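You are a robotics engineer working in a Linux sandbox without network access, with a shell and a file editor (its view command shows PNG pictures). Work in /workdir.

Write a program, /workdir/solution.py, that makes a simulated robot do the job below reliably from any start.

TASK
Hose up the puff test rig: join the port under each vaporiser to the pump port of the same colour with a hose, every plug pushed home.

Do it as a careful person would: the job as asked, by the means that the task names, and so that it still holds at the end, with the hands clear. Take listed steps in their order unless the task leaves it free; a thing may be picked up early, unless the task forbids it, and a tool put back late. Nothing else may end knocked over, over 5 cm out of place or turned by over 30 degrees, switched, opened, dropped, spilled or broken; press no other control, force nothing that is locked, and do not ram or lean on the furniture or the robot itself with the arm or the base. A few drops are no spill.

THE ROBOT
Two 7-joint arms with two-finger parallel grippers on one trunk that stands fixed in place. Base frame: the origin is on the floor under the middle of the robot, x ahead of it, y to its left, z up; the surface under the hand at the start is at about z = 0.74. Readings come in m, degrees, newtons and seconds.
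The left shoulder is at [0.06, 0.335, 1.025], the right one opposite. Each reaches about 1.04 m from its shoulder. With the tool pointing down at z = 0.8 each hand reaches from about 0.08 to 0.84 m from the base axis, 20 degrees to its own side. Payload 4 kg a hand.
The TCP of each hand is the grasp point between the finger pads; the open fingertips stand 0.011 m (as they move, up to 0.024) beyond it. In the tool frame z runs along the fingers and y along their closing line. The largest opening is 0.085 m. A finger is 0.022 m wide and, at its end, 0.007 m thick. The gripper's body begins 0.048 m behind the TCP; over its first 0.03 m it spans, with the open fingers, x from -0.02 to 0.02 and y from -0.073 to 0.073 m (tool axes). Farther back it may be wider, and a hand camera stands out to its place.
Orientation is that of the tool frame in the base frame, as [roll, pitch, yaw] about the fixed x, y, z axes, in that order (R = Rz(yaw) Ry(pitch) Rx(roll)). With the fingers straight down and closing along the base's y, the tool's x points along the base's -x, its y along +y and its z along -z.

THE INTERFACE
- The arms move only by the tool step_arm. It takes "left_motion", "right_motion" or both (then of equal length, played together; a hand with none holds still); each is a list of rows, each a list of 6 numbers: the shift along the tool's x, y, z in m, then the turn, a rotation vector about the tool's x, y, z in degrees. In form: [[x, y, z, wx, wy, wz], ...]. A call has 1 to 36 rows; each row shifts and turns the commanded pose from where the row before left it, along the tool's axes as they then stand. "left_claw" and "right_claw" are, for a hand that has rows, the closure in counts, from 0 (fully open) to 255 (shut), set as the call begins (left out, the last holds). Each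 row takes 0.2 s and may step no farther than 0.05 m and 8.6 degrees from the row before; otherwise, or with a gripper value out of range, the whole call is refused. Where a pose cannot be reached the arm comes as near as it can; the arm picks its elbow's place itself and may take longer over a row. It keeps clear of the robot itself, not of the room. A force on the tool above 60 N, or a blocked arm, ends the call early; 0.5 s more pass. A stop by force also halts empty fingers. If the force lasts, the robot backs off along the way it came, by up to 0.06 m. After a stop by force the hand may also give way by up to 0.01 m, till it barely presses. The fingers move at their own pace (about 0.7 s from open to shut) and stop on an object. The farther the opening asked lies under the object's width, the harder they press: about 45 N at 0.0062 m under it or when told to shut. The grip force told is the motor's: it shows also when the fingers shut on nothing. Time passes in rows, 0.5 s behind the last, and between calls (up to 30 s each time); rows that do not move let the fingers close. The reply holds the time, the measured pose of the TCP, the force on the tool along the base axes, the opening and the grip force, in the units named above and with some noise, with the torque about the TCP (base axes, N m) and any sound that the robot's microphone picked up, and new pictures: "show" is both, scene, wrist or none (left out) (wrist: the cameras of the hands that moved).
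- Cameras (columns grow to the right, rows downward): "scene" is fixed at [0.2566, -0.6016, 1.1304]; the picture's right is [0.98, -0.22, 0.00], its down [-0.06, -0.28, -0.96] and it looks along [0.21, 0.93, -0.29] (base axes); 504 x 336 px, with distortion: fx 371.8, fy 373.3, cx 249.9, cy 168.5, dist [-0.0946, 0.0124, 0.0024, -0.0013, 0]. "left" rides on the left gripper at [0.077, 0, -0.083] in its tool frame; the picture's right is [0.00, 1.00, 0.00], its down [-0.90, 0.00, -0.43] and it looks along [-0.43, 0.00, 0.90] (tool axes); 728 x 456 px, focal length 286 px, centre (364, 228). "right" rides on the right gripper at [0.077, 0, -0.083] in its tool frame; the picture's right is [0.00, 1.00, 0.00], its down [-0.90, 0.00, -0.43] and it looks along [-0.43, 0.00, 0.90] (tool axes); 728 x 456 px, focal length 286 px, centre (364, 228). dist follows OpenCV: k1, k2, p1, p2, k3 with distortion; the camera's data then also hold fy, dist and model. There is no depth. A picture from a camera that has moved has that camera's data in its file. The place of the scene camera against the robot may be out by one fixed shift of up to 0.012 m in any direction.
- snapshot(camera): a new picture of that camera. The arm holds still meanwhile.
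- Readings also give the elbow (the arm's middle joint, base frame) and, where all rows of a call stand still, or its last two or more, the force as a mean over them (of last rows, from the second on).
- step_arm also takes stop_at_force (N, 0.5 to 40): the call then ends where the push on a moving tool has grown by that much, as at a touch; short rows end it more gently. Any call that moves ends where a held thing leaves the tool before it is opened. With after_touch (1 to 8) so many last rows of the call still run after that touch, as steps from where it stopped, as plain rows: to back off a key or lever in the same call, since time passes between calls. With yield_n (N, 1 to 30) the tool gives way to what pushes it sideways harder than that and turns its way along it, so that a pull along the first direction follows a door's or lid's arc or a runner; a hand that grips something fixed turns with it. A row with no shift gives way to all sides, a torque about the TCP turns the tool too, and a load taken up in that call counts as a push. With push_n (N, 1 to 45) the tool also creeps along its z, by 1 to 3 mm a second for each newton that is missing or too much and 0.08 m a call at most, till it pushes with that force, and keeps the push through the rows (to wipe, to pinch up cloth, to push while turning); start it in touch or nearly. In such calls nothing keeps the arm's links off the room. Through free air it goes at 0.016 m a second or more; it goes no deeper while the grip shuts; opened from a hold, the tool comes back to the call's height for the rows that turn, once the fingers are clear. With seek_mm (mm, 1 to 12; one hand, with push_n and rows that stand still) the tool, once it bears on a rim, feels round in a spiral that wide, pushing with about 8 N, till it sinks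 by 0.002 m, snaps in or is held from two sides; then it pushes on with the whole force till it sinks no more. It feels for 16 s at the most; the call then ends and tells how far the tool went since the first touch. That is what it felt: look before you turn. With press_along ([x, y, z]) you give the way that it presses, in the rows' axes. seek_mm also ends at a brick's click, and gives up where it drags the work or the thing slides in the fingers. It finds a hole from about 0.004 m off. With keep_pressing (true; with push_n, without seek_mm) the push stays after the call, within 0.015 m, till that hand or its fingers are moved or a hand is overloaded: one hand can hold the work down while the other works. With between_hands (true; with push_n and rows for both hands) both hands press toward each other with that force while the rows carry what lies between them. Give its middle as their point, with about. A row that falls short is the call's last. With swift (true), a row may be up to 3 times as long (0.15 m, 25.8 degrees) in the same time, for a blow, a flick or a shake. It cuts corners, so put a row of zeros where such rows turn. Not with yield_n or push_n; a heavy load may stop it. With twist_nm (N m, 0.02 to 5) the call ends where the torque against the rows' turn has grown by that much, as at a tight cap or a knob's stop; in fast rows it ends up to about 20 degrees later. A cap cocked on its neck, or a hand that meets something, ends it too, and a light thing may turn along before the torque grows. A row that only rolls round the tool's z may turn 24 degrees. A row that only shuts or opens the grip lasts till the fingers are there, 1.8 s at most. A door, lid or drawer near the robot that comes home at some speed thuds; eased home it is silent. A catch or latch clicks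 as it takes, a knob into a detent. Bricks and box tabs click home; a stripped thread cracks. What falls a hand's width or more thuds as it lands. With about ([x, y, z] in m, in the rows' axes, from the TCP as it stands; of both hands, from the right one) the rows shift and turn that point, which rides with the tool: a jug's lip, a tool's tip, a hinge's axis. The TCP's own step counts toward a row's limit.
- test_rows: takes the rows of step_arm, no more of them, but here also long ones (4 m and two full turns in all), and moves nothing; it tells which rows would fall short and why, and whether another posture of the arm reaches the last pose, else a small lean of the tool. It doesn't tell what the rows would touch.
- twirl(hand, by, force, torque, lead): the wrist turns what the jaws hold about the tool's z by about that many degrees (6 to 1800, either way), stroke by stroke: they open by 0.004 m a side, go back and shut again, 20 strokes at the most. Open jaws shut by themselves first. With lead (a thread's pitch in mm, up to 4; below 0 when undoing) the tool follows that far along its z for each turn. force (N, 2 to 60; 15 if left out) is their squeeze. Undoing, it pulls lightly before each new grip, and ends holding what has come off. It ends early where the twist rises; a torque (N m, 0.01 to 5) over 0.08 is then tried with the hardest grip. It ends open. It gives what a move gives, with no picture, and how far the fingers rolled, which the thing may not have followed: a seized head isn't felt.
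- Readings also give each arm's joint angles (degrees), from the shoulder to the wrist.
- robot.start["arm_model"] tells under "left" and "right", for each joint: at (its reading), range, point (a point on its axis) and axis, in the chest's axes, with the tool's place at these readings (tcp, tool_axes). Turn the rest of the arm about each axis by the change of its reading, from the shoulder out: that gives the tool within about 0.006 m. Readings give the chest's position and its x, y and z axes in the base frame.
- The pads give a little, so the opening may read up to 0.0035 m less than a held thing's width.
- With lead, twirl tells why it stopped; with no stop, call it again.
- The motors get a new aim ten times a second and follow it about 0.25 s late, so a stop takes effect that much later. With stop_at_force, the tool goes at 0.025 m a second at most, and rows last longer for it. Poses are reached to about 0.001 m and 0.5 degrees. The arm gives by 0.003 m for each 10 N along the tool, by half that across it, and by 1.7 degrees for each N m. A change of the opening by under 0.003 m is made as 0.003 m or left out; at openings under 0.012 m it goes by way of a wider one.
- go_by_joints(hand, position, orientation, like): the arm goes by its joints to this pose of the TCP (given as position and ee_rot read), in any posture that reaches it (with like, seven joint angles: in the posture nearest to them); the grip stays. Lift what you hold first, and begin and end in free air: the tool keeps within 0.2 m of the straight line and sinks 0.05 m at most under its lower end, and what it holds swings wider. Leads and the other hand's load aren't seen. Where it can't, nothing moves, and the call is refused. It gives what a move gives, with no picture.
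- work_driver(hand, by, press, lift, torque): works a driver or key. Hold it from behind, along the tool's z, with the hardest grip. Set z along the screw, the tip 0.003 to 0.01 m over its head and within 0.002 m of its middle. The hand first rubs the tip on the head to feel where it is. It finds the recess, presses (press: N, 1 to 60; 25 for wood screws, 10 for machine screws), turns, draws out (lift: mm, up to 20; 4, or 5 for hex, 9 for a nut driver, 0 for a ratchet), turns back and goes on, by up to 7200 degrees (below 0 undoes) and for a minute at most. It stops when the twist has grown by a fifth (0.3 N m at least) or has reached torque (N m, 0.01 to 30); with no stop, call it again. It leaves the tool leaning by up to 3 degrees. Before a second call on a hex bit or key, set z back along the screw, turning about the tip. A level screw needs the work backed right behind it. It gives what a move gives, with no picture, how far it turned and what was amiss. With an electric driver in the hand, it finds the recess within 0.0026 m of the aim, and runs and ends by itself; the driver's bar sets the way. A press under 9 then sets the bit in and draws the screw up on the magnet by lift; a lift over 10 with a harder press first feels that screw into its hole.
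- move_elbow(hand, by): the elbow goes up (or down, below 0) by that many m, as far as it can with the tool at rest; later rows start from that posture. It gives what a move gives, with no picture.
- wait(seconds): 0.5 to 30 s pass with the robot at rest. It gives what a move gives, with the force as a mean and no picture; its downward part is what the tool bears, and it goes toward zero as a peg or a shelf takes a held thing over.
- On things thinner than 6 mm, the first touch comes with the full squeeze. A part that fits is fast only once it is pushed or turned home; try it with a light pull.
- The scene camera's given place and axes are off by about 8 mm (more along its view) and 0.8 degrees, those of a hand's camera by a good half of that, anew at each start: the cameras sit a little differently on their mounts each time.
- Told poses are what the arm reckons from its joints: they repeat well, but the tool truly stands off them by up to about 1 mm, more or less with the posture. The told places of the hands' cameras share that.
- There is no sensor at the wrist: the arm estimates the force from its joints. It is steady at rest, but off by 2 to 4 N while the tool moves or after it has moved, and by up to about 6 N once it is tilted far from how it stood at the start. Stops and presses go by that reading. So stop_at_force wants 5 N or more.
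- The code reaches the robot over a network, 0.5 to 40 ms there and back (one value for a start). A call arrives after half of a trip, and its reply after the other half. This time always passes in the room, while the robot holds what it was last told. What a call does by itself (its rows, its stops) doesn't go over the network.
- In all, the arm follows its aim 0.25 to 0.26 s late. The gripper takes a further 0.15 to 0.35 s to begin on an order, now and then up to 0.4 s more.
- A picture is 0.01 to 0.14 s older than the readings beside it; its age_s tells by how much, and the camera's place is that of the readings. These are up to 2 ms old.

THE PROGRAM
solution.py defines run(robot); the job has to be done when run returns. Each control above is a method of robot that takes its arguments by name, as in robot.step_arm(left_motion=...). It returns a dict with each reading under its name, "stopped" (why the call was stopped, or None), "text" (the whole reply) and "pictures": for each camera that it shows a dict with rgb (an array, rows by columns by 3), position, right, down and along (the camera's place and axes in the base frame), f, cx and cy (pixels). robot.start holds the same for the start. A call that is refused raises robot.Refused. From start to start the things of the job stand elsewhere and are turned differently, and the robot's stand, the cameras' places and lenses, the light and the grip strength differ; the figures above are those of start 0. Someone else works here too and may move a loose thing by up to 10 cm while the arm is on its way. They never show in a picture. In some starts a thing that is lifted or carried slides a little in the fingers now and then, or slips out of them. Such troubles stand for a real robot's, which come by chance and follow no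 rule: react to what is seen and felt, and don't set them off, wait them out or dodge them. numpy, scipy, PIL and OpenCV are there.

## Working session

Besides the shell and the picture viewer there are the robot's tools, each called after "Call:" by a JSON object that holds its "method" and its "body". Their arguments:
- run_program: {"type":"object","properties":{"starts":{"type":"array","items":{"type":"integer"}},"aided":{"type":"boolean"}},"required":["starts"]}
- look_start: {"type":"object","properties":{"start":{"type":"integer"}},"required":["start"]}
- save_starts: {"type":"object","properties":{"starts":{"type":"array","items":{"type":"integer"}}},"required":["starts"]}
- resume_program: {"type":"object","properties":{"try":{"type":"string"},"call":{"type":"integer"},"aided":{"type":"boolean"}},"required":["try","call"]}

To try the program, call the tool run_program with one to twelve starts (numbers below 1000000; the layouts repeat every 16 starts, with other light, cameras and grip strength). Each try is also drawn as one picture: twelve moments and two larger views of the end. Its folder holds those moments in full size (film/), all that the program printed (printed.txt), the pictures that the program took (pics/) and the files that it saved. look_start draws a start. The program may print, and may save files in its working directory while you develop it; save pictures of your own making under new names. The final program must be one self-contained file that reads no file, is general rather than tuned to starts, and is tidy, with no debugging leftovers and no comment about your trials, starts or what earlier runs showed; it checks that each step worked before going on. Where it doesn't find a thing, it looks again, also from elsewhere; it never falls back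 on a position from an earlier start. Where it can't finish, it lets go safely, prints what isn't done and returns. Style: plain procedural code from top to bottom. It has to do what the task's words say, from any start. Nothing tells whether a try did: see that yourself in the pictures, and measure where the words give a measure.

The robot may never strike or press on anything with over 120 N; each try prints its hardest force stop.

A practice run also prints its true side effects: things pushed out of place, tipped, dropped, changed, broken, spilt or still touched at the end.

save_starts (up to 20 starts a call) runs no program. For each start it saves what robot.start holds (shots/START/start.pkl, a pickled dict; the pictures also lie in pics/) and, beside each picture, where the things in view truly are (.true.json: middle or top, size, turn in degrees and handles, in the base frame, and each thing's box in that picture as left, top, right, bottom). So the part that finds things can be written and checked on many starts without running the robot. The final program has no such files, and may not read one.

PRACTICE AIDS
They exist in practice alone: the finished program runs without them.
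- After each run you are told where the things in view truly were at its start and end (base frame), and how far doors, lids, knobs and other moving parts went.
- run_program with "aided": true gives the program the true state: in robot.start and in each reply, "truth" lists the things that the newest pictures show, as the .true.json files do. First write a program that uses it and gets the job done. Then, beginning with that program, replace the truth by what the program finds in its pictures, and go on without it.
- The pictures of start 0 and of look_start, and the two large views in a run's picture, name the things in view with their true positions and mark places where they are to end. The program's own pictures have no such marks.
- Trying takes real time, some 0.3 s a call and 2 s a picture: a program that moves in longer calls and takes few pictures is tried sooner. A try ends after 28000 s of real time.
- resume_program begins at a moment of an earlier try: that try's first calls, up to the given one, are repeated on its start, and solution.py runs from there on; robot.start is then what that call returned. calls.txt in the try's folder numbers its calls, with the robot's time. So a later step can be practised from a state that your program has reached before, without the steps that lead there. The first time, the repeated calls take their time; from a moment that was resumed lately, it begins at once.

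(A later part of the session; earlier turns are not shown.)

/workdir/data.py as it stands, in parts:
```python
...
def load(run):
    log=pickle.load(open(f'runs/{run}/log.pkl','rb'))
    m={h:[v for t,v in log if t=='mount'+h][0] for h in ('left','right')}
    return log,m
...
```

Call:
{"method": "run_program", "body": {"starts": [48,49,50,51,52,53,54,55]}}

```text
start 48: the program ran to its end; ended at 642 s after 302 calls; force stops 0; side effects: none; picture: runs/031_start48/film.png
truly, at the start (base frame, m): silicone hose middle [0.352, 0.159, 0.743]; hose plug middle [0.359, 0.376, 0.746], turned -74.0 degrees; hose plug middle [0.345, -0.058, 0.746], turned 117.0 degrees; silicone hose middle [0.397, 0.236, 0.743]; hose plug middle [0.424, 0.451, 0.746], turned 38.0 degrees; hose plug middle [0.372, 0.021, 0.746], turned -164.0 degrees; silicone hose middle [0.442, 0.143, 0.743]; hose plug middle [0.466, 0.36, 0.746], turned -125.0 degrees; hose plug middle [0.405, -0.07, 0.746], turned 45.0 degrees; silicone hose middle [0.483, 0.24, 0.743]; hose plug middle [0.511, 0.456, 0.746], turned -81.0 degrees; hose plug middle [0.455, 0.024, 0.746], turned 110.0 degrees; silicone hose middle [0.548, 0.134, 0.743]; hose plug middle [0.531, 0.351, 0.746], turned -69.0 degrees; hose plug middle [0.565, -0.083, 0.746], turned 118.0 degrees
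truly, at the end (base frame, m): silicone hose middle [0.474, 0.229, 0.768]; hose plug middle [0.578, 0.328, 0.785], turned 93.0 degrees; hose plug middle [0.578, 0.12, 0.785], turned 124.0 degrees; silicone hose middle [0.486, 0.154, 0.77]; hose plug middle [0.577, 0.292, 0.785], turned -97.0 degrees; hose plug middle [0.578, 0.013, 0.785], turned -101.0 degrees; silicone hose middle [0.487, 0.227, 0.777]; hose plug middle [0.578, 0.365, 0.784], turned -95.0 degrees; hose plug middle [0.578, 0.084, 0.785], turned -86.0 degrees; silicone hose middle [0.47, 0.142, 0.763]; hose plug middle [0.577, 0.22, 0.785], turned 101.0 degrees; hose plug middle [0.578, 0.048, 0.785], turned -92.0 degrees; silicone hose middle [0.487, 0.118, 0.774]; hose plug middle [0.578, 0.256, 0.785], turned 97.0 degrees; hose plug middle [0.578, -0.024, 0.785], turned 152.0 degrees; red tape gun middle [0.508, 0.589, 0.769], turned 10.0 degrees
Done: all ten plugs snapped home.

start 49: the program ran to its end; ended at 579 s after 287 calls; force stops 0; side effects: none; picture: runs/031_start49/film.png
truly, at the start (base frame, m): silicone hose middle [0.391, 0.031, 0.743]; hose plug middle [0.399, 0.249, 0.746], turned -75.0 degrees; hose plug middle [0.383, -0.186, 0.746], turned 112.0 degrees; silicone hose middle [0.448, 0.104, 0.743]; hose plug middle [0.448, 0.321, 0.746], turned -73.0 degrees; hose plug middle [0.448, -0.114, 0.746], turned 114.0 degrees; silicone hose middle [0.592, 0.05, 0.743]; hose plug middle [0.586, 0.267, 0.746], turned -100.0 degrees; hose plug middle [0.593, -0.167, 0.746], turned 74.0 degrees; silicone hose middle [0.5, 0.068, 0.743]; hose plug middle [0.49, 0.285, 0.746], turned -71.0 degrees; hose plug middle [0.51, -0.149, 0.746], turned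 116.0 degrees; silicone hose middle [0.592, 0.125, 0.746]; hose plug middle [0.627, 0.34, 0.746], turned 170.0 degrees; hose plug middle [0.562, -0.091, 0.747], turned 177.0 degrees
truly, at the end (base frame, m): silicone hose middle [0.536, 0.018, 0.774]; hose plug middle [0.627, 0.156, 0.785], turned 136.0 degrees; hose plug middle [0.628, -0.123, 0.785], turned 145.0 degrees; silicone hose middle [0.536, 0.126, 0.778]; hose plug middle [0.628, 0.264, 0.785], turned 87.0 degrees; hose plug middle [0.628, -0.015, 0.785], turned 91.0 degrees; silicone hose middle [0.523, 0.128, 0.769]; hose plug middle [0.627, 0.228, 0.785], turned 135.0 degrees; hose plug middle [0.628, 0.02, 0.785], turned 94.0 degrees; silicone hose middle [0.537, 0.054, 0.772]; hose plug middle [0.628, 0.192, 0.785], turned 94.0 degrees; hose plug middle [0.628, -0.087, 0.785], turned 168.0 degrees; silicone hose middle [0.521, 0.038, 0.762]; hose plug middle [0.628, 0.12, 0.785], turned -91.0 degrees; hose plug middle [0.628, -0.052, 0.785], turned 90.0 degrees; red tape gun middle [0.558, 0.489, 0.769], turned 10.0 degrees
Done: all ten plugs snapped home.

start 50: the program ran to its end; ended at 583 s after 277 calls; force stops 0; side effects: none; picture: runs/031_start50/film.png
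truly, at the start (base frame, m): silicone hose middle [0.382, 0.04, 0.743]; hose plug middle [0.384, 0.258, 0.746], turned -74.0 degrees; hose plug middle [0.38, -0.177, 0.746], turned 113.0 degrees; silicone hose middle [0.444, 0.051, 0.743]; hose plug middle [0.441, 0.269, 0.746], turned -73.0 degrees; hose plug middle [0.448, -0.166, 0.746], turned 114.0 degrees; silicone hose middle [0.464, 0.119, 0.743]; hose plug middle [0.452, 0.336, 0.746], turned -70.0 degrees; hose plug middle [0.475, -0.098, 0.746], turned 117.0 degrees; silicone hose middle [0.59, 0.038, 0.745]; hose plug middle [0.509, 0.237, 0.746], turned -1.0 degrees; hose plug middle [0.62, -0.166, 0.746], turned -8.0 degrees; silicone hose middle [0.571, 0.126, 0.743]; hose plug middle [0.56, 0.342, 0.746], turned -131.0 degrees; hose plug middle [0.563, -0.09, 0.746], turned 61.0 degrees; red tape gun middle [0.558, 0.489, 0.769], turned 10.0 degrees
truly, at the end (base frame, m): silicone hose middle [0.524, 0.13, 0.766]; hose plug middle [0.628, 0.228, 0.785], turned 94.0 degrees; hose plug middle [0.628, 0.02, 0.785], turned 129.0 degrees; silicone hose middle [0.537, 0.056, 0.769]; hose plug middle [0.628, 0.192, 0.785], turned 138.0 degrees; hose plug middle [0.628, -0.087, 0.785], turned -101.0 degrees; silicone hose middle [0.521, 0.042, 0.761]; hose plug middle [0.628, 0.12, 0.785], turned -142.0 degrees; hose plug middle [0.628, -0.052, 0.785], turned -145.0 degrees; silicone hose middle [0.541, 0.11, 0.777]; hose plug middle [0.628, 0.264, 0.785], turned 90.0 degrees; hose plug middle [0.628, -0.016, 0.785], turned -90.0 degrees; silicone hose middle [0.54, 0.03, 0.775]; hose plug middle [0.628, 0.156, 0.785], turned 117.0 degrees; hose plug middle [0.628, -0.123, 0.785], turned -92.0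 degrees; red tape gun middle [0.558, 0.489, 0.769], turned 10.0 degrees
Done: all ten plugs snapped home.

start 51: the program ran to its end; ended at 647 s after 298 calls; force stops 0; side effects: none; picture: runs/031_start51/film.png
truly, at the start (base frame, m): silicone hose middle [0.379, -0.029, 0.743]; hose plug middle [0.376, 0.189, 0.746], turned -74.0 degrees; hose plug middle [0.382, -0.246, 0.746], turned 114.0 degrees; silicone hose middle [0.406, 0.01, 0.743]; hose plug middle [0.45, 0.221, 0.746], turned -126.0 degrees; hose plug middle [0.399, -0.207, 0.746], turned 118.0 degrees; silicone hose middle [0.503, -0.05, 0.744]; hose plug middle [0.493, 0.163, 0.747], turned 103.0 degrees; hose plug middle [0.457, -0.26, 0.747], turned -110.0 degrees; silicone hose middle [0.599, 0.009, 0.743]; hose plug middle [0.596, 0.226, 0.746], turned -73.0 degrees; hose plug middle [0.602, -0.209, 0.746], turned 114.0 degrees; silicone hose middle [0.549, -0.054, 0.743]; hose plug middle [0.539, 0.163, 0.746], turned -67.0 degrees; hose plug middle [0.559, -0.271, 0.746], turned 122.0 degrees
truly, at the end (base frame, m): silicone hose middle [0.524, 0.027, 0.766]; hose plug middle [0.628, 0.128, 0.785], turned -90.0 degrees; hose plug middle [0.628, -0.08, 0.785], turned 90.0 degrees; silicone hose middle [0.536, -0.081, 0.774]; hose plug middle [0.628, 0.056, 0.785], turned -160.0 degrees; hose plug middle [0.627, -0.223, 0.785], turned -93.0 degrees; silicone hose middle [0.537, -0.051, 0.771]; hose plug middle [0.627, 0.092, 0.785], turned -4.0 degrees; hose plug middle [0.628, -0.187, 0.785], turned -20.0 degrees; silicone hose middle [0.537, 0.025, 0.774]; hose plug middle [0.628, 0.164, 0.786], turned 85.0 degrees; hose plug middle [0.628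, -0.116, 0.785], turned 119.0 degrees; silicone hose middle [0.521, -0.059, 0.762]; hose plug middle [0.628, 0.02, 0.785], turned 119.0 degrees; hose plug middle [0.628, -0.152, 0.785], turned -106.0 degrees; red tape gun middle [0.558, 0.389, 0.769], turned 10.0 degrees
Done: all ten plugs snapped home.

start 52: the program ran to its end; ended at 554 s after 273 calls; force stops 0; side effects: none; picture: runs/031_start52/film.png
truly, at the start (base frame, m): silicone hose middle [0.384, 0.087, 0.743]; hose plug middle [0.384, 0.304, 0.746], turned -73.0 degrees; hose plug middle [0.384, -0.131, 0.746], turned 114.0 degrees; silicone hose middle [0.445, 0.095, 0.743]; hose plug middle [0.435, 0.307, 0.746], turned -173.0 degrees; hose plug middle [0.501, -0.114, 0.746], turned 127.0 degrees; silicone hose middle [0.458, 0.024, 0.747]; hose plug middle [0.476, 0.242, 0.746], turned -2.0 degrees; hose plug middle [0.444, -0.194, 0.747], turned -4.0 degrees; silicone hose middle [0.537, 0.146, 0.743]; hose plug middle [0.559, 0.363, 0.746], turned -75.0 degrees; hose plug middle [0.515, -0.07, 0.746], turned 117.0 degrees; silicone hose middle [0.595, 0.043, 0.743]; hose plug middle [0.587, 0.26, 0.746], turned -71.0 degrees; hose plug middle [0.602, -0.175, 0.746], turned 116.0 degrees; red tape gun middle [0.558, 0.489, 0.769], turned 10.0 degrees
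truly, at the end (base frame, m): silicone hose middle [0.537, 0.126, 0.776]; hose plug middle [0.628, 0.264, 0.785], turned -90.0 degrees; hose plug middle [0.628, -0.016, 0.785], turned 90.0 degrees; silicone hose middle [0.538, 0.06, 0.77]; hose plug middle [0.628, 0.192, 0.785], turned 142.0 degrees; hose plug middle [0.628, -0.088, 0.785], turned 127.0 degrees; silicone hose middle [0.532, 0.102, 0.767]; hose plug middle [0.628, 0.228, 0.785], turned -89.0 degrees; hose plug middle [0.628, 0.02, 0.785], turned 90.0 degrees; silicone hose middle [0.521, 0.041, 0.761]; hose plug middle [0.628, 0.12, 0.785], turned 138.0 degrees; hose plug middle [0.628, -0.052, 0.785], turned 159.0 degrees; silicone hose middle [0.538, 0.018, 0.771]; hose plug middle [0.628, 0.156, 0.785], turned -126.0 degrees; hose plug middle [0.628, -0.124, 0.785], turned 113.0 degrees; red tape gun middle [0.558, 0.489, 0.769], turned 10.0 degrees
Done: all ten plugs snapped home.

start 53: the program ran to its end; ended at 485 s after 245 calls; force stops 0; side effects: none; picture: runs/031_start53/film.png
truly, at the start (base frame, m): silicone hose middle [0.379, 0.105, 0.743]; hose plug middle [0.372, 0.322, 0.746], turned -71.0 degrees; hose plug middle [0.386, -0.112, 0.746], turned 116.0 degrees; silicone hose middle [0.434, 0.088, 0.743]; hose plug middle [0.43, 0.306, 0.746], turned -72.0 degrees; hose plug middle [0.439, -0.129, 0.746], turned 115.0 degrees; silicone hose middle [0.475, 0.112, 0.743]; hose plug middle [0.469, 0.329, 0.746], turned -72.0 degrees; hose plug middle [0.481, -0.105, 0.746], turned 115.0 degrees; silicone hose middle [0.527, 0.179, 0.743]; hose plug middle [0.549, 0.395, 0.746], turned -79.0 degrees; hose plug middle [0.505, -0.038, 0.746],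 turned 108.0 degrees; silicone hose middle [0.577, 0.12, 0.743]; hose plug middle [0.6, 0.337, 0.746], turned -79.0 degrees; hose plug middle [0.554, -0.096, 0.746], turned 108.0 degrees; red tape gun middle [0.558, 0.539, 0.769], turned 10.0 degrees
truly, at the end (base frame, m): silicone hose middle [0.536, 0.176, 0.776]; hose plug middle [0.628, 0.314, 0.785], turned -103.0 degrees; hose plug middle [0.628, 0.034, 0.784], turned 163.0 degrees; silicone hose middle [0.537, 0.068, 0.775]; hose plug middle [0.628, 0.206, 0.785], turned 89.0 degrees; hose plug middle [0.628, -0.074, 0.785], turned -146.0 degrees; silicone hose middle [0.523, 0.18, 0.767]; hose plug middle [0.627, 0.279, 0.785], turned 99.0 degrees; hose plug middle [0.627, 0.07, 0.785], turned -160.0 degrees; silicone hose middle [0.537, 0.105, 0.771]; hose plug middle [0.627, 0.242, 0.785], turned 93.0 degrees; hose plug middle [0.628, -0.038, 0.785], turned -176.0 degrees; silicone hose middle [0.521, 0.091, 0.763]; hose plug middle [0.628, 0.17, 0.785], turned 144.0 degrees; hose plug middle [0.628, -0.002, 0.785], turned -134.0 degrees; red tape gun middle [0.558, 0.539, 0.769], turned 10.0 degrees
Done: all ten plugs snapped home.

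start 54: the program ran to its end; ended at 516 s after 244 calls; force stops 0; side effects: none; picture: runs/031_start54/film.png
truly, at the start (base frame, m): silicone hose middle [0.391, 0.064, 0.743]; hose plug middle [0.378, 0.281, 0.746], turned -70.0 degrees; hose plug middle [0.404, -0.153, 0.746], turned 117.0 degrees; silicone hose middle [0.451, 0.118, 0.743]; hose plug middle [0.46, 0.335, 0.746], turned -76.0 degrees; hose plug middle [0.442, -0.099, 0.746], turned 111.0 degrees; silicone hose middle [0.586, 0.117, 0.743]; hose plug middle [0.584, 0.335, 0.746], turned -73.0 degrees; hose plug middle [0.589, -0.1, 0.746], turned 114.0 degrees; silicone hose middle [0.509, 0.081, 0.743]; hose plug middle [0.503, 0.298, 0.746], turned -72.0 degrees; hose plug middle [0.515, -0.137, 0.746], turned 115.0 degrees; silicone hose middle [0.543, 0.035, 0.743]; hose plug middle [0.538, 0.253, 0.746], turned -72.0 degrees; hose plug middle [0.548, -0.182, 0.746], turned 115.0 degrees; red tape gun middle [0.558, 0.489, 0.769], turned 10.0 degrees
truly, at the end (base frame, m): silicone hose middle [0.537, 0.017, 0.773]; hose plug middle [0.628, 0.156, 0.785], turned -149.0 degrees; hose plug middle [0.628, -0.124, 0.785], turned 93.0 degrees; silicone hose middle [0.525, 0.129, 0.763]; hose plug middle [0.628, 0.228, 0.785], turned 96.0 degrees; hose plug middle [0.628, 0.02, 0.785], turned -133.0 degrees; silicone hose middle [0.537, 0.125, 0.772]; hose plug middle [0.628, 0.264, 0.785], turned 92.0 degrees; hose plug middle [0.627, -0.016, 0.784], turned -169.0 degrees; silicone hose middle [0.538, 0.053, 0.769]; hose plug middle [0.628, 0.192, 0.785], turned 115.0 degrees; hose plug middle [0.628, -0.088, 0.785], turned -103.0 degrees; silicone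 hose middle [0.52, 0.041, 0.762]; hose plug middle [0.628, 0.12, 0.785], turned 94.0 degrees; hose plug middle [0.627, -0.052, 0.785], turned -165.0 degrees; red tape gun middle [0.558, 0.489, 0.769], turned 10.0 degrees
Done: all ten plugs snapped home.

start 55: the program ran to its end; ended at 598 s after 274 calls; force stops 0; side effects: none; picture: runs/031_start55/film.png
truly, at the start (base frame, m): silicone hose middle [0.394, 0.097, 0.743]; hose plug middle [0.381, 0.314, 0.746], turned -70.0 degrees; hose plug middle [0.406, -0.121, 0.746], turned 117.0 degrees; silicone hose middle [0.452, 0.136, 0.743]; hose plug middle [0.451, 0.353, 0.746], turned -73.0 degrees; hose plug middle [0.454, -0.082, 0.746], turned 114.0 degrees; silicone hose middle [0.484, 0.04, 0.743]; hose plug middle [0.487, 0.258, 0.746], turned -74.0 degrees; hose plug middle [0.48, -0.177, 0.746], turned 113.0 degrees; silicone hose middle [0.572, 0.128, 0.743]; hose plug middle [0.541, 0.344, 0.746], turned -44.0 degrees; hose plug middle [0.603, -0.087, 0.746], turned 126.0 degrees; silicone hose middle [0.559, 0.057, 0.743]; hose plug middle [0.542, 0.274, 0.746], turned -156.0 degrees; hose plug middle [0.577, -0.16, 0.746], turned 127.0 degrees; red tape gun middle [0.558, 0.489, 0.769], turned 10.0 degrees
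truly, at the end (base frame, m): silicone hose middle [0.537, 0.019, 0.773]; hose plug middle [0.628, 0.156, 0.785], turned 97.0 degrees; hose plug middle [0.628, -0.123, 0.785], turned 110.0 degrees; silicone hose middle [0.525, 0.129, 0.763]; hose plug middle [0.628, 0.228, 0.785], turned 95.0 degrees; hose plug middle [0.628, 0.02, 0.785], turned -101.0 degrees; silicone hose middle [0.538, 0.054, 0.769]; hose plug middle [0.628, 0.192, 0.785], turned 172.0 degrees; hose plug middle [0.628, -0.088, 0.785], turned 133.0 degrees; silicone hose middle [0.539, 0.129, 0.773]; hose plug middle [0.628, 0.264, 0.785], turned -91.0 degrees; hose plug middle [0.628, -0.016, 0.785], turned 132.0 degrees; silicone hose middle [0.52, 0.041, 0.761]; hose plug middle [0.628, 0.12, 0.785], turned -104.0 degrees; hose plug middle [0.627, -0.052, 0.785], turned 125.0 degrees; red tape gun middle [0.558, 0.489, 0.769], turned 10.0 degrees
Done: all ten plugs snapped home.
```

Call:
{"method": "run_program", "body": {"starts": [56,57,58,59,60,61,62,63]}}

```text
start 56: the program ran to its end; ended at 485 s after 244 calls; force stops 0; side effects: none; picture: runs/032_start56/film.png
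truly, at the start (base frame, m): silicone hose middle [0.444, 0.092, 0.743]; hose plug middle [0.432, 0.309, 0.746], turned -70.0 degrees; hose plug middle [0.457, -0.125, 0.746], turned 117.0 degrees; silicone hose middle [0.491, 0.081, 0.743]; hose plug middle [0.487, 0.298, 0.746], turned -72.0 degrees; hose plug middle [0.496, -0.137, 0.746], turned 115.0 degrees; silicone hose middle [0.53, 0.102, 0.743]; hose plug middle [0.53, 0.319, 0.746], turned -60.0 degrees; hose plug middle [0.53, -0.115, 0.746], turned 127.0 degrees; silicone hose middle [0.57, 0.133, 0.743]; hose plug middle [0.565, 0.351, 0.746], turned -72.0 degrees; hose plug middle [0.575, -0.084, 0.746], turned 115.0 degrees; silicone hose middle [0.603, 0.152, 0.743]; hose plug middle [0.598, 0.369, 0.746], turned -72.0 degrees; hose plug middle [0.608, -0.066, 0.746], turned 115.0 degrees; red tape gun middle [0.608, 0.539, 0.769], turned 10.0 degrees
truly, at the end (base frame, m): silicone hose middle [0.587, 0.174, 0.775]; hose plug middle [0.678, 0.314, 0.785], turned 91.0 degrees; hose plug middle [0.678, 0.034, 0.785], turned 90.0 degrees; silicone hose middle [0.587, 0.068, 0.772]; hose plug middle [0.678, 0.206, 0.785], turned 91.0 degrees; hose plug middle [0.678, -0.074, 0.785], turned -157.0 degrees; silicone hose middle [0.574, 0.18, 0.764]; hose plug middle [0.678, 0.278, 0.785], turned 117.0 degrees; hose plug middle [0.678, 0.07, 0.785], turned -93.0 degrees; silicone hose middle [0.588, 0.105, 0.77]; hose plug middle [0.678, 0.242, 0.785], turned -108.0 degrees; hose plug middle [0.678, -0.038, 0.785], turned -177.0 degrees; silicone hose middle [0.571, 0.091, 0.762]; hose plug middle [0.678, 0.17, 0.785], turned 96.0 degrees; hose plug middle [0.678, -0.002, 0.784], turned -93.0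 degrees; red tape gun middle [0.608, 0.539, 0.769], turned 10.0 degrees
Done: all ten plugs snapped home.

start 57: the program ran to its end; ended at 459 s after 235 calls; force stops 0; side effects: none; picture: runs/032_start57/film.png
truly, at the start (base frame, m): silicone hose middle [0.397, 0.076, 0.743]; hose plug middle [0.408, 0.293, 0.746], turned -77.0 degrees; hose plug middle [0.386, -0.141, 0.746], turned 108.0 degrees; silicone hose middle [0.451, 0.125, 0.743]; hose plug middle [0.484, 0.339, 0.746], turned 24.0 degrees; hose plug middle [0.42, -0.09, 0.746], turned -173.0 degrees; silicone hose middle [0.463, 0.041, 0.747]; hose plug middle [0.508, 0.254, 0.748], turned -9.0 degrees; hose plug middle [0.449, -0.175, 0.746], turned 2.0 degrees; silicone hose middle [0.518, 0.088, 0.743]; hose plug middle [0.518, 0.306, 0.746], turned -40.0 degrees; hose plug middle [0.518, -0.129, 0.746], turned 100.0 degrees; silicone hose middle [0.584, 0.103, 0.743]; hose plug middle [0.592, 0.321, 0.746], turned -75.0 degrees; hose plug middle [0.577, -0.114, 0.746], turned 112.0 degrees; red tape gun middle [0.558, 0.489, 0.769], turned 10.0 degrees
truly, at the end (base frame, m): silicone hose middle [0.536, 0.127, 0.779]; hose plug middle [0.628, 0.264, 0.785], turned 35.0 degrees; hose plug middle [0.628, -0.016, 0.785], turned -147.0 degrees; silicone hose middle [0.536, 0.018, 0.773]; hose plug middle [0.628, 0.156, 0.785], turned 99.0 degrees; hose plug middle [0.627, -0.124, 0.785], turned 125.0 degrees; silicone hose middle [0.523, 0.121, 0.77]; hose plug middle [0.627, 0.228, 0.785], turned -90.0 degrees; hose plug middle [0.628, 0.02, 0.785], turned 89.0 degrees; silicone hose middle [0.538, 0.055, 0.771]; hose plug middle [0.628, 0.192,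 0.785], turned 98.0 degrees; hose plug middle [0.628, -0.088, 0.785], turned -158.0 degrees; silicone hose middle [0.521, 0.041, 0.762]; hose plug middle [0.628, 0.12, 0.785], turned -127.0 degrees; hose plug middle [0.628, -0.052, 0.785], turned 124.0 degrees; red tape gun middle [0.558, 0.489, 0.769], turned 10.0 degrees
Done: all ten plugs snapped home.

start 58: the program ran to its end; ended at 809 s after 369 calls; force stops 0; side effects: none; picture: runs/032_start58/film.png
truly, at the start (base frame, m): silicone hose middle [0.378, -0.046, 0.743]; hose plug middle [0.375, 0.171, 0.746], turned -73.0 degrees; hose plug middle [0.381, -0.264, 0.746], turned 114.0 degrees; silicone hose middle [0.428, 0.043, 0.743]; hose plug middle [0.425, 0.26, 0.746], turned -73.0 degrees; hose plug middle [0.431, -0.174, 0.746], turned 114.0 degrees; silicone hose middle [0.48, -0.053, 0.743]; hose plug middle [0.477, 0.164, 0.746], turned -73.0 degrees; hose plug middle [0.483, -0.271, 0.746], turned 114.0 degrees; silicone hose middle [0.534, 0.029, 0.743]; hose plug middle [0.546, 0.246, 0.746], turned -77.0 degrees; hose plug middle [0.521, -0.188, 0.746], turned 110.0 degrees; silicone hose middle [0.597, 0.015, 0.743]; hose plug middle [0.596, 0.232, 0.746], turned -73.0 degrees; hose plug middle [0.599, -0.203, 0.746], turned 114.0 degrees
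truly, at the end (base frame, m): silicone hose middle [0.525, 0.029, 0.765]; hose plug middle [0.628, 0.128, 0.785], turned -92.0 degrees; hose plug middle [0.628, -0.08, 0.785], turned 123.0 degrees; silicone hose middle [0.539, -0.045, 0.769]; hose plug middle [0.628, 0.092, 0.785], turned -92.0 degrees; hose plug middle [0.629, -0.188, 0.785], turned 133.0 degrees; silicone hose middle [0.521, -0.059, 0.761]; hose plug middle [0.628, 0.02, 0.785], turned -98.0 degrees; hose plug middle [0.628, -0.152, 0.785], turned 160.0 degrees; silicone hose middle [0.537, 0.027, 0.774]; hose plug middle [0.628, 0.164, 0.785], turned -97.0 degrees; hose plug middle [0.628, -0.116, 0.785], turned 125.0 degrees; silicone hose middle [0.538, -0.08, 0.772]; hose plug middle [0.628, 0.056, 0.785], turned -58.0 degrees; hose plug middle [0.629, -0.224, 0.785], turned -96.0 degrees; red tape gun middle [0.558, 0.389, 0.769], turned 10.0 degrees
Done: all ten plugs snapped home.

start 59: the program ran to its end; ended at 539 s after 273 calls; force stops 0; side effects: none; picture: runs/032_start59/film.png
truly, at the start (base frame, m): silicone hose middle [0.398, 0.093, 0.743]; hose plug middle [0.398, 0.31, 0.746], turned -73.0 degrees; hose plug middle [0.399, -0.125, 0.746], turned 114.0 degrees; silicone hose middle [0.438, 0.087, 0.743]; hose plug middle [0.441, 0.304, 0.746], turned -74.0 degrees; hose plug middle [0.434, -0.131, 0.746], turned 113.0 degrees; silicone hose middle [0.471, 0.064, 0.743]; hose plug middle [0.473, 0.281, 0.746], turned -74.0 degrees; hose plug middle [0.469, -0.154, 0.746], turned 113.0 degrees; silicone hose middle [0.559, 0.119, 0.743]; hose plug middle [0.533, 0.331, 0.746], turned 116.0 degrees; hose plug middle [0.578, -0.092, 0.746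], turned -12.0 degrees; silicone hose middle [0.577, 0.053, 0.745]; hose plug middle [0.59, 0.27, 0.746], turned -104.0 degrees; hose plug middle [0.54, -0.161, 0.746], turned 141.0 degrees
truly, at the end (base frame, m): silicone hose middle [0.536, 0.125, 0.775]; hose plug middle [0.627, 0.264, 0.784], turned 96.0 degrees; hose plug middle [0.628, -0.016, 0.785], turned 140.0 degrees; silicone hose middle [0.537, 0.019, 0.773]; hose plug middle [0.628, 0.156, 0.785], turned -170.0 degrees; hose plug middle [0.628, -0.124, 0.785], turned 131.0 degrees; silicone hose middle [0.524, 0.127, 0.766]; hose plug middle [0.628, 0.228, 0.785], turned 92.0 degrees; hose plug middle [0.628, 0.02, 0.785], turned 91.0 degrees; silicone hose middle [0.538, 0.055, 0.769]; hose plug middle [0.627, 0.192, 0.785], turned 105.0 degrees; hose plug middle [0.628, -0.088, 0.784], turned -175.0 degrees; silicone hose middle [0.521, 0.042, 0.762]; hose plug middle [0.628, 0.12, 0.785], turned 148.0 degrees; hose plug middle [0.628, -0.052, 0.784], turned -93.0 degrees; red tape gun middle [0.558, 0.489, 0.769], turned 10.0 degrees
Done: all ten plugs snapped home.

start 60: the program ran to its end; ended at 477 s after 239 calls; force stops 0; side effects: none; picture: runs/032_start60/film.png
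truly, at the start (base frame, m): silicone hose middle [0.353, -0.068, 0.743]; hose plug middle [0.352, 0.149, 0.746], turned -65.0 degrees; hose plug middle [0.354, -0.286, 0.746], turned 125.0 degrees; silicone hose middle [0.395, 0.036, 0.743]; hose plug middle [0.415, 0.252, 0.746], turned -70.0 degrees; hose plug middle [0.376, -0.181, 0.746], turned 120.0 degrees; silicone hose middle [0.478, 0.048, 0.745]; hose plug middle [0.525, 0.261, 0.746], turned -34.0 degrees; hose plug middle [0.43, -0.164, 0.747], turned -102.0 degrees; silicone hose middle [0.457, -0.064, 0.743]; hose plug middle [0.451, 0.142, 0.746], turned 153.0 degrees; hose plug middle [0.466, -0.271, 0.746], turned -21.0 degrees; silicone hose middle [0.528, -0.065, 0.743]; hose plug middle [0.511, 0.152, 0.746], turned -61.0 degrees; hose plug middle [0.545, -0.282, 0.746], turned 130.0 degrees; red tape gun middle [0.508, 0.389, 0.769], turned 10.0 degrees
truly, at the end (base frame, m): silicone hose middle [0.486, 0.026, 0.776]; hose plug middle [0.577, 0.164, 0.785], turned -99.0 degrees; hose plug middle [0.579, -0.116, 0.785], turned 135.0 degrees; silicone hose middle [0.487, -0.082, 0.774]; hose plug middle [0.578, 0.056, 0.785], turned -102.0 degrees; hose plug middle [0.578, -0.224, 0.785], turned -92.0 degrees; silicone hose middle [0.471, -0.059, 0.762]; hose plug middle [0.578, 0.02, 0.785], turned -173.0 degrees; hose plug middle [0.579, -0.152, 0.785], turned 107.0 degrees; silicone hose middle [0.473, 0.028, 0.767]; hose plug middle [0.578, 0.128, 0.785], turned 94.0 degrees; hose plug middle [0.578, -0.08, 0.785], turned 142.0 degrees; silicone hose middle [0.488, -0.046, 0.77]; hose plug middle [0.578, 0.092, 0.785], turned -123.0 degrees; hose plug middle [0.578, -0.188, 0.785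], turned -137.0 degrees; red tape gun middle [0.508, 0.389, 0.769], turned 10.0 degrees
Done: all ten plugs snapped home.

start 61: the program ran to its end; ended at 584 s after 272 calls; force stops 0; side effects: none; picture: runs/032_start61/film.png
truly, at the start (base frame, m): silicone hose middle [0.396, 0.014, 0.743]; hose plug middle [0.388, 0.232, 0.746], turned -71.0 degrees; hose plug middle [0.404, -0.203, 0.746], turned 116.0 degrees; silicone hose middle [0.441, 0.059, 0.743]; hose plug middle [0.439, 0.277, 0.746], turned -73.0 degrees; hose plug middle [0.444, -0.158, 0.746], turned 114.0 degrees; silicone hose middle [0.486, 0.078, 0.743]; hose plug middle [0.485, 0.295, 0.746], turned -73.0 degrees; hose plug middle [0.488, -0.14, 0.746], turned 114.0 degrees; silicone hose middle [0.583, 0.062, 0.743]; hose plug middle [0.597, 0.274, 0.746], turned 151.0 degrees; hose plug middle [0.575, -0.151, 0.746], turned -96.0 degrees; silicone hose middle [0.55, 0.003, 0.745]; hose plug middle [0.623, 0.199, 0.747], turned 57.0 degrees; hose plug middle [0.525, -0.21, 0.746], turned -170.0 degrees
truly, at the end (base frame, m): silicone hose middle [0.537, -0.031, 0.771]; hose plug middle [0.628, 0.106, 0.785], turned 133.0 degrees; hose plug middle [0.628, -0.173, 0.785], turned -95.0 degrees; silicone hose middle [0.525, 0.079, 0.764]; hose plug middle [0.628, 0.178, 0.785], turned 92.0 degrees; hose plug middle [0.628, -0.03, 0.785], turned 153.0 degrees; silicone hose middle [0.538, 0.005, 0.767]; hose plug middle [0.628, 0.142, 0.785], turned -100.0 degrees; hose plug middle [0.628, -0.137, 0.785], turned 128.0 degrees; silicone hose middle [0.527, 0.005, 0.761]; hose plug middle [0.628, 0.07, 0.785], turned 107.0 degrees; hose plug middle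 [0.628, -0.102, 0.785], turned -165.0 degrees; silicone hose middle [0.537, 0.075, 0.773]; hose plug middle [0.628, 0.214, 0.785], turned 89.0 degrees; hose plug middle [0.628, -0.066, 0.785], turned -134.0 degrees; red tape gun middle [0.558, 0.439, 0.769], turned 10.0 degrees
Done: all ten plugs snapped home.

start 62: the program ran to its end; ended at 457 s after 231 calls; force stops 0; side effects: none; picture: runs/032_start62/film.png
truly, at the start (base frame, m): silicone hose middle [0.395, -0.034, 0.743]; hose plug middle [0.392, 0.183, 0.746], turned -73.0 degrees; hose plug middle [0.398, -0.252, 0.746], turned 114.0 degrees; silicone hose middle [0.434, 0.025, 0.743]; hose plug middle [0.435, 0.242, 0.746], turned -73.0 degrees; hose plug middle [0.434, -0.193, 0.746], turned 114.0 degrees; silicone hose middle [0.538, -0.067, 0.745]; hose plug middle [0.604, 0.14, 0.747], turned 72.0 degrees; hose plug middle [0.476, -0.276, 0.746], turned 118.0 degrees; silicone hose middle [0.586, 0.038, 0.743]; hose plug middle [0.576, 0.256, 0.746], turned -75.0 degrees; hose plug middle [0.596, -0.179, 0.746], turned 84.0 degrees; silicone hose middle [0.523, -0.048, 0.745]; hose plug middle [0.527, 0.165, 0.746], turned 171.0 degrees; hose plug middle [0.539, -0.263, 0.746], turned 174.0 degrees
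truly, at the end (base frame, m): silicone hose middle [0.537, 0.026, 0.776]; hose plug middle [0.628, 0.164, 0.785], turned 96.0 degrees; hose plug middle [0.628, -0.116, 0.785], turned -99.0 degrees; silicone hose middle [0.538, -0.081, 0.772]; hose plug middle [0.628, 0.056, 0.785], turned 102.0 degrees; hose plug middle [0.629, -0.224, 0.785], turned -93.0 degrees; silicone hose middle [0.539, -0.041, 0.765]; hose plug middle [0.628, 0.092, 0.785], turned 155.0 degrees; hose plug middle [0.628, -0.187, 0.785], turned 136.0 degrees; silicone hose middle [0.527, -0.047, 0.763]; hose plug middle [0.628, 0.02, 0.785], turned -107.0 degrees; hose plug middle [0.629, -0.152, 0.785], turned 126.0 degrees; silicone hose middle [0.529, 0.013, 0.767]; hose plug middle [0.628, 0.128, 0.785], turned 107.0 degrees; hose plug middle [0.628, -0.08, 0.785], turned 99.0 degrees; red tape gun middle [0.558, 0.389, 0.769], turned 10.0 degrees
Done: all ten plugs snapped home.

start 63: the program ran to its end; ended at 578 s after 277 calls; force stops 0; side effects: none; picture: runs/032_start63/film.png
truly, at the start (base frame, m): silicone hose middle [0.4, -0.003, 0.743]; hose plug middle [0.407, 0.215, 0.746], turned -72.0 degrees; hose plug middle [0.393, -0.22, 0.746], turned 119.0 degrees; silicone hose middle [0.432, 0.065, 0.743]; hose plug middle [0.42, 0.282, 0.746], turned -99.0 degrees; hose plug middle [0.445, -0.152, 0.746], turned 125.0 degrees; silicone hose middle [0.46, -0.005, 0.743]; hose plug middle [0.434, 0.211, 0.747], turned 10.0 degrees; hose plug middle [0.463, -0.222, 0.746], turned 92.0 degrees; silicone hose middle [0.486, 0.061, 0.743]; hose plug middle [0.475, 0.278, 0.746], turned -130.0 degrees; hose plug middle [0.502, -0.156, 0.746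], turned 114.0 degrees; silicone hose middle [0.608, 0.088, 0.743]; hose plug middle [0.638, 0.303, 0.746], turned -99.0 degrees; hose plug middle [0.576, -0.128, 0.746], turned 85.0 degrees
truly, at the end (base frame, m): silicone hose middle [0.537, -0.032, 0.773]; hose plug middle [0.628, 0.106, 0.785], turned 131.0 degrees; hose plug middle [0.628, -0.174, 0.785], turned 91.0 degrees; silicone hose middle [0.538, 0.004, 0.769]; hose plug middle [0.628, 0.142, 0.785], turned 135.0 degrees; hose plug middle [0.628, -0.138, 0.785], turned 103.0 degrees; silicone hose middle [0.525, 0.078, 0.763]; hose plug middle [0.628, 0.178, 0.785], turned 95.0 degrees; hose plug middle [0.628, -0.03, 0.785], turned 151.0 degrees; silicone hose middle [0.521, -0.01, 0.762]; hose plug middle [0.628, 0.07, 0.785], turned -133.0 degrees; hose plug middle [0.628, -0.102, 0.785], turned 97.0 degrees; silicone hose middle [0.537, 0.077, 0.773]; hose plug middle [0.628, 0.214, 0.785], turned -157.0 degrees; hose plug middle [0.628, -0.066, 0.785], turned -114.0 degrees; red tape gun middle [0.558, 0.439, 0.769], turned 10.0 degrees
Done: all ten plugs snapped home.
```

View /workdir/runs/031_start51/film.png

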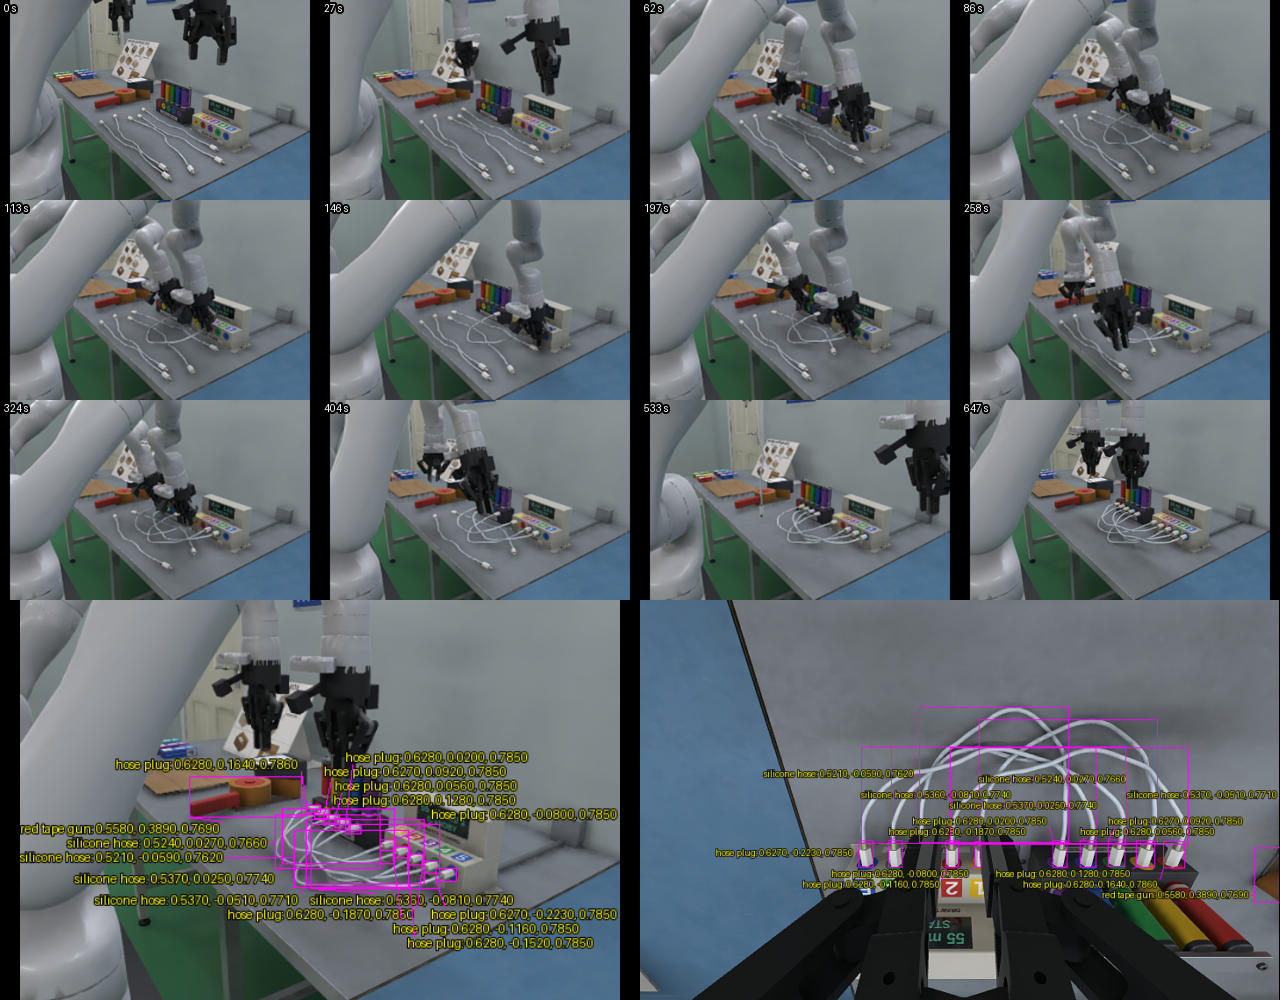

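```bash
cd /workdir; ls runs/032_start58; head -c 1200 runs/032_start58/calls.txt; echo; for d in runs/031_start* runs/032_start*; do echo "$d left:$(grep -c -i 'held thing' $d/calls.txt) thud:$(grep -c -i thud $d/calls.txt) snap:$(grep -o -i snap $d/calls.txt | wc -l) pop:$(grep -c -i -w pop $d/calls.txt)"; done
```

```text
calls.txt
film
film.png
pics
printed.txt
solution.py
1 2.1 s go_by_joints
2 4.7 s go_by_joints
3 6.8 s step_arm
4 9.0 s step_arm
5 11.9 s step_arm
6 14.0 s step_arm
7 15.7 s step_arm
8 18.3 s step_arm
9 20.2 s step_arm
10 22.4 s step_arm
11 27.0 s step_arm
12 28.6 s step_arm
13 32.9 s step_arm
14 34.8 s step_arm
15 35.5 s step_arm
16 37.3 s step_arm
17 41.0 s step_arm
18 44.8 s step_arm
19 47.0 s step_arm
20 51.3 s step_arm
21 53.8 s step_arm
22 54.5 s step_arm
23 56.2 s step_arm
24 58.3 s step_arm
25 62.0 s step_arm
26 63.5 s step_arm
27 67.8 s step_arm
28 69.3 s step_arm
29 70.0 s step_arm
30 71.9 s step_arm
31 74.0 s step_arm
32 78.8 s step_arm
33 80.5 s step_arm
34 83.3 s step_arm
35 85.5 s step_arm
36 87.4 s step_arm
37 88.1 s step_arm
38 90.8 s step_arm
39 91.9 s step_arm
40 93.1 s step_arm
41 94.7 s step_arm
42 95.8 s step_arm
43 99.1 s step_arm
44 100.1 s step_arm
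45 101.8 s step_arm
46 103.0 s step_arm
47 104.4 s step_arm
48 105.9 s step_arm
49 107.4 s step_arm
50 108.1 s step_arm
51 109.2 s step_arm
52 110.8 s step_arm
53 112.3 s step_arm
54 113.8 s step_arm
55 114.9 s step_arm
56 116.5 s step_arm
57 118.0 s step_arm
58 119.5 s step_arm
59 120.2 s step_arm
60 121.3 s step_arm
61 123.1 s step_arm
62 124.6 s step_arm
63 126.1
runs/031_start48 left:0 thud:0 snap:0 pop:0
runs/031_start49 left:0 thud:0 snap:0 pop:0
runs/031_start50 left:0 thud:0 snap:0 pop:0
runs/031_start51 left:0 thud:0 snap:0 pop:0
runs/031_start52 left:0 thud:0 snap:0 pop:0
runs/031_start53 left:0 thud:0 snap:0 pop:0
runs/031_start54 left:0 thud:0 snap:0 pop:0
runs/031_start55 left:0 thud:0 snap:0 pop:0
runs/032_start56 left:0 thud:0 snap:0 pop:0
runs/032_start57 left:0 thud:0 snap:0 pop:0
runs/032_start58 left:0 thud:0 snap:0 pop:0
runs/032_start59 left:0 thud:0 snap:0 pop:0
runs/032_start60 left:0 thud:0 snap:0 pop:0
runs/032_start61 left:0 thud:0 snap:0 pop:0
runs/032_start62 left:0 thud:0 snap:0 pop:0
runs/032_start63 left:0 thud:0 snap:0 pop:0
```

View /workdir/runs/032_start58/film.png

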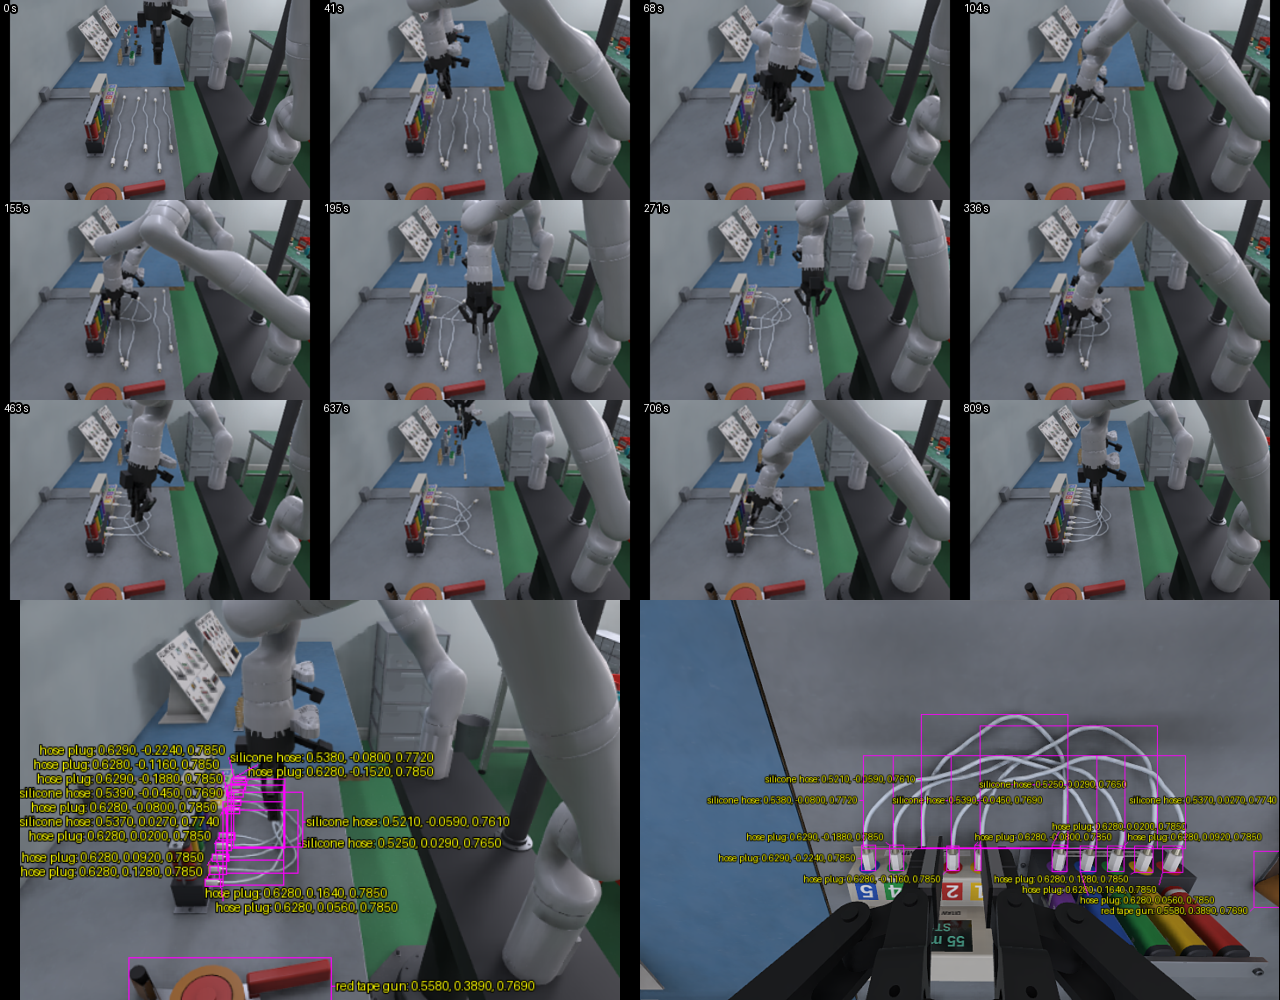

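```bash
cd /workdir && ls runs/032_start58/pics | sed -n 1,8p; cat $(ls runs/032_start58/pics/*left.json | sed -n 9p) | head -c 600; echo; python3 - <<'EOF'
import glob, json, os, re, collections
for d in sorted(glob.glob('/workdir/runs/03[12]_start*')):
    ev = collections.OrderedDict()
    for f in sorted(glob.glob(d + '/pics/*.json')):
        m = re.match(r'(\d+)_(left|right)\.json', os.path.basename(f))
        if m: ev.setdefault(int(m[1]), {})[m[2]] = json.load(open(f))
    out = []
    for n, e in ev.items():
        if n < 10: continue
        zs = [c['position'][2] for c in e.values()]
        k = 'look' if min(zs) > 1.0 else 'far' if max(zs) > 0.96 else 'pick' if min(zs) > 0.865 else 'aim'
        out.append(f"{n}:{k}{'' if len(e) == 2 else list(e)[0][0].upper()}")
    print(d[-7:], ' '.join(o for o in out))
    if d.endswith('58'): print([(n, [round(c['position'][2], 3) for c in e.values()]) for n, e in list(ev.items())[8:16]])
EOF
```

```text
000_left.json
000_left.png
000_right.json
000_right.png
000_scene.json
000_scene.png
003_left.json
003_left.png
{"position": [0.4715, 0.0995, 1.0622], "right": [-0.0027, 1.0, -0.0001], "down": [0.9533, 0.0026, 0.3022], "along": [0.3022, 0.0007, -0.9533], "f": 286.0, "cx": 364.0, "cy": 228.0, "age_s": 0.036}
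start48 10:pick 12:pick 13:look 22:look 32:look 41:look 50:look 53:pick 68:aim 118:look 127:look 129:pick 143:aim 189:look 191:pick 204:aim 243:look 250:look 258:look 260:pick 273:aim 302:look 304:pick 317:aim 346:look 347:look
start49 10:pick 11:pick 13:look 22:look 32:look 42:look 51:look 55:pick 70:aim 102:look 105:pick 119:aim 150:look 158:look 160:pick 174:aim 204:look 206:pick 228:look 231:pick 244:aim 279:look 281:pick 294:aim 332:look 333:look
start50 10:pick 12:pick 13:look 16:pick 35:look 38:pick 54:aim 96:look 98:look 99:look 100:look 109:look 111:look 112:look 113:look 116:pick 129:aim 170:look 172:pick 185:aim 224:look 226:pick 240:aim 270:look 277:look 280:pick 293:aim 321:look 322:look
start51 10:pick 12:pick 13:look 22:look 31:look 34:pick 50:aim 85:look 94:look 97:pick 111:aim 148:look 150:pick 157:look 165:look 168:pick 181:aim 226:look 229:pick 241:aim 277:look 279:pickL 292:far 294:pickR 306:aim 343:look 344:look
start52 10:pick 11:pick 13:look 22:look 31:look 40:look 44:pick 59:aim 94:look 97:pick 111:aim 144:look 146:pick 160:aim 199:look 207:look 210:pick 223:aim 252:look 254:pick 271:look 274:pick 287:aim 316:look 317:look
start53 10:pick 12:pick 13:look 22:look 25:pick 41:aim 75:look 78:pick 93:aim 132:look 135:pick 148:aim 186:look 188:pick 201:aim 240:look 242:pick 255:aim 285:look 287:look 288:look
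start54 10:pick 11:pick 13:look 16:pick 31:aim 65:look 75:look 78:pick 93:aim 125:look 128:pick 141:aim 180:look 182:pick 196:aim 226:look 229:pickL 242:far 244:pickR 256:aim 286:look 287:look
start55 10:pick 11:pick 13:look 16:pick 31:aim 85:look 88:pick 102:aim 134:look 137:pick 150:aim 199:look 207:look 209:pick 222:aim 261:look 264:pickL 277:far 279:pickR 290:aim 319:look 320:look
start56 10:pick 12:pick 13:look 16:pick 31:aim 67:look 70:pick 85:aim 116:look 118:pick 132:aim 171:look 174:pick 187:aim 224:look 227:pick 240:aim 284:look 285:look
start57 10:pick 11:pick 13:look 22:look 25:pick 41:aim 75:look 78:pick 93:aim 125:look 128:pick 142:aim 171:look 173:pick 187:aim 232:look 235:pick 248:aim 275:look 277:look
start58 10:pick 12:pick 13:look 22:look 32:look 41:look 44:pick 60:aim 102:look 111:look 114:pick 127:aim 158:look 161:pick 174:aim 212:look 220:look 227:look 235:look 243:look 251:look 258:look 266:look 274:look 281:look 289:look 296:look 304:look 312:look 319:look 321:pickL 334:far 336:pickR 348:aim 377:look 379:pick 392:aim 420:look 421:look
[(13, [1.062, 1.063]), (22, [1.061, 1.063]), (32, [1.062, 1.063]), (41, [1.062, 1.063]), (44, [0.877, 0.878]), (60, [0.857, 0.858]), (102, [1.062, 1.064]), (111, [1.062, 1.063])]
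start59 10:pick 11:pick 13:look 22:look 26:pick 41:aim 75:look 85:look 88:pick 102:aim 134:look 137:pick 150:aim 190:look 192:pick 212:look 214:pick 227:aim 255:look 258:pick 274:look 276:pick 289:aim 317:look 318:look
start60 10:pick 12:pick 13:look 22:look 26:pick 41:aim 76:look 79:pick 94:aim 126:look 129:pick 143:aim 183:look 185:pick 198:aim 237:look 239:pick 252:aim 281:look 282:look
start61 10:pick 12:pick 13:look 22:look 32:look 36:pick 51:aim 86:look 89:pick 103:aim 144:look 147:pick 160:aim 200:look 202:pick 215:aim 260:look 262:pickR 275:far 277:pickL 289:aim 318:look 319:look
start62 10:pick 11:pick 13:look 22:look 26:pick 42:aim 75:look 78:pick 92:aim 126:look 128:pick 142:aim 171:look 173:pick 187:aim 225:look 228:pick 241:aim 271:look 272:look
start63 10:pick 12:pick 13:look 23:look 33:look 42:look 51:look 60:look 69:look 72:pick 87:aim 119:look 122:pick 135:aim 165:look 167:pick 181:aim 218:look 221:pick 234:aim 263:look 264:look 265:look 268:pickL 280:far 282:pickR 294:aim 322:look 323:look
```

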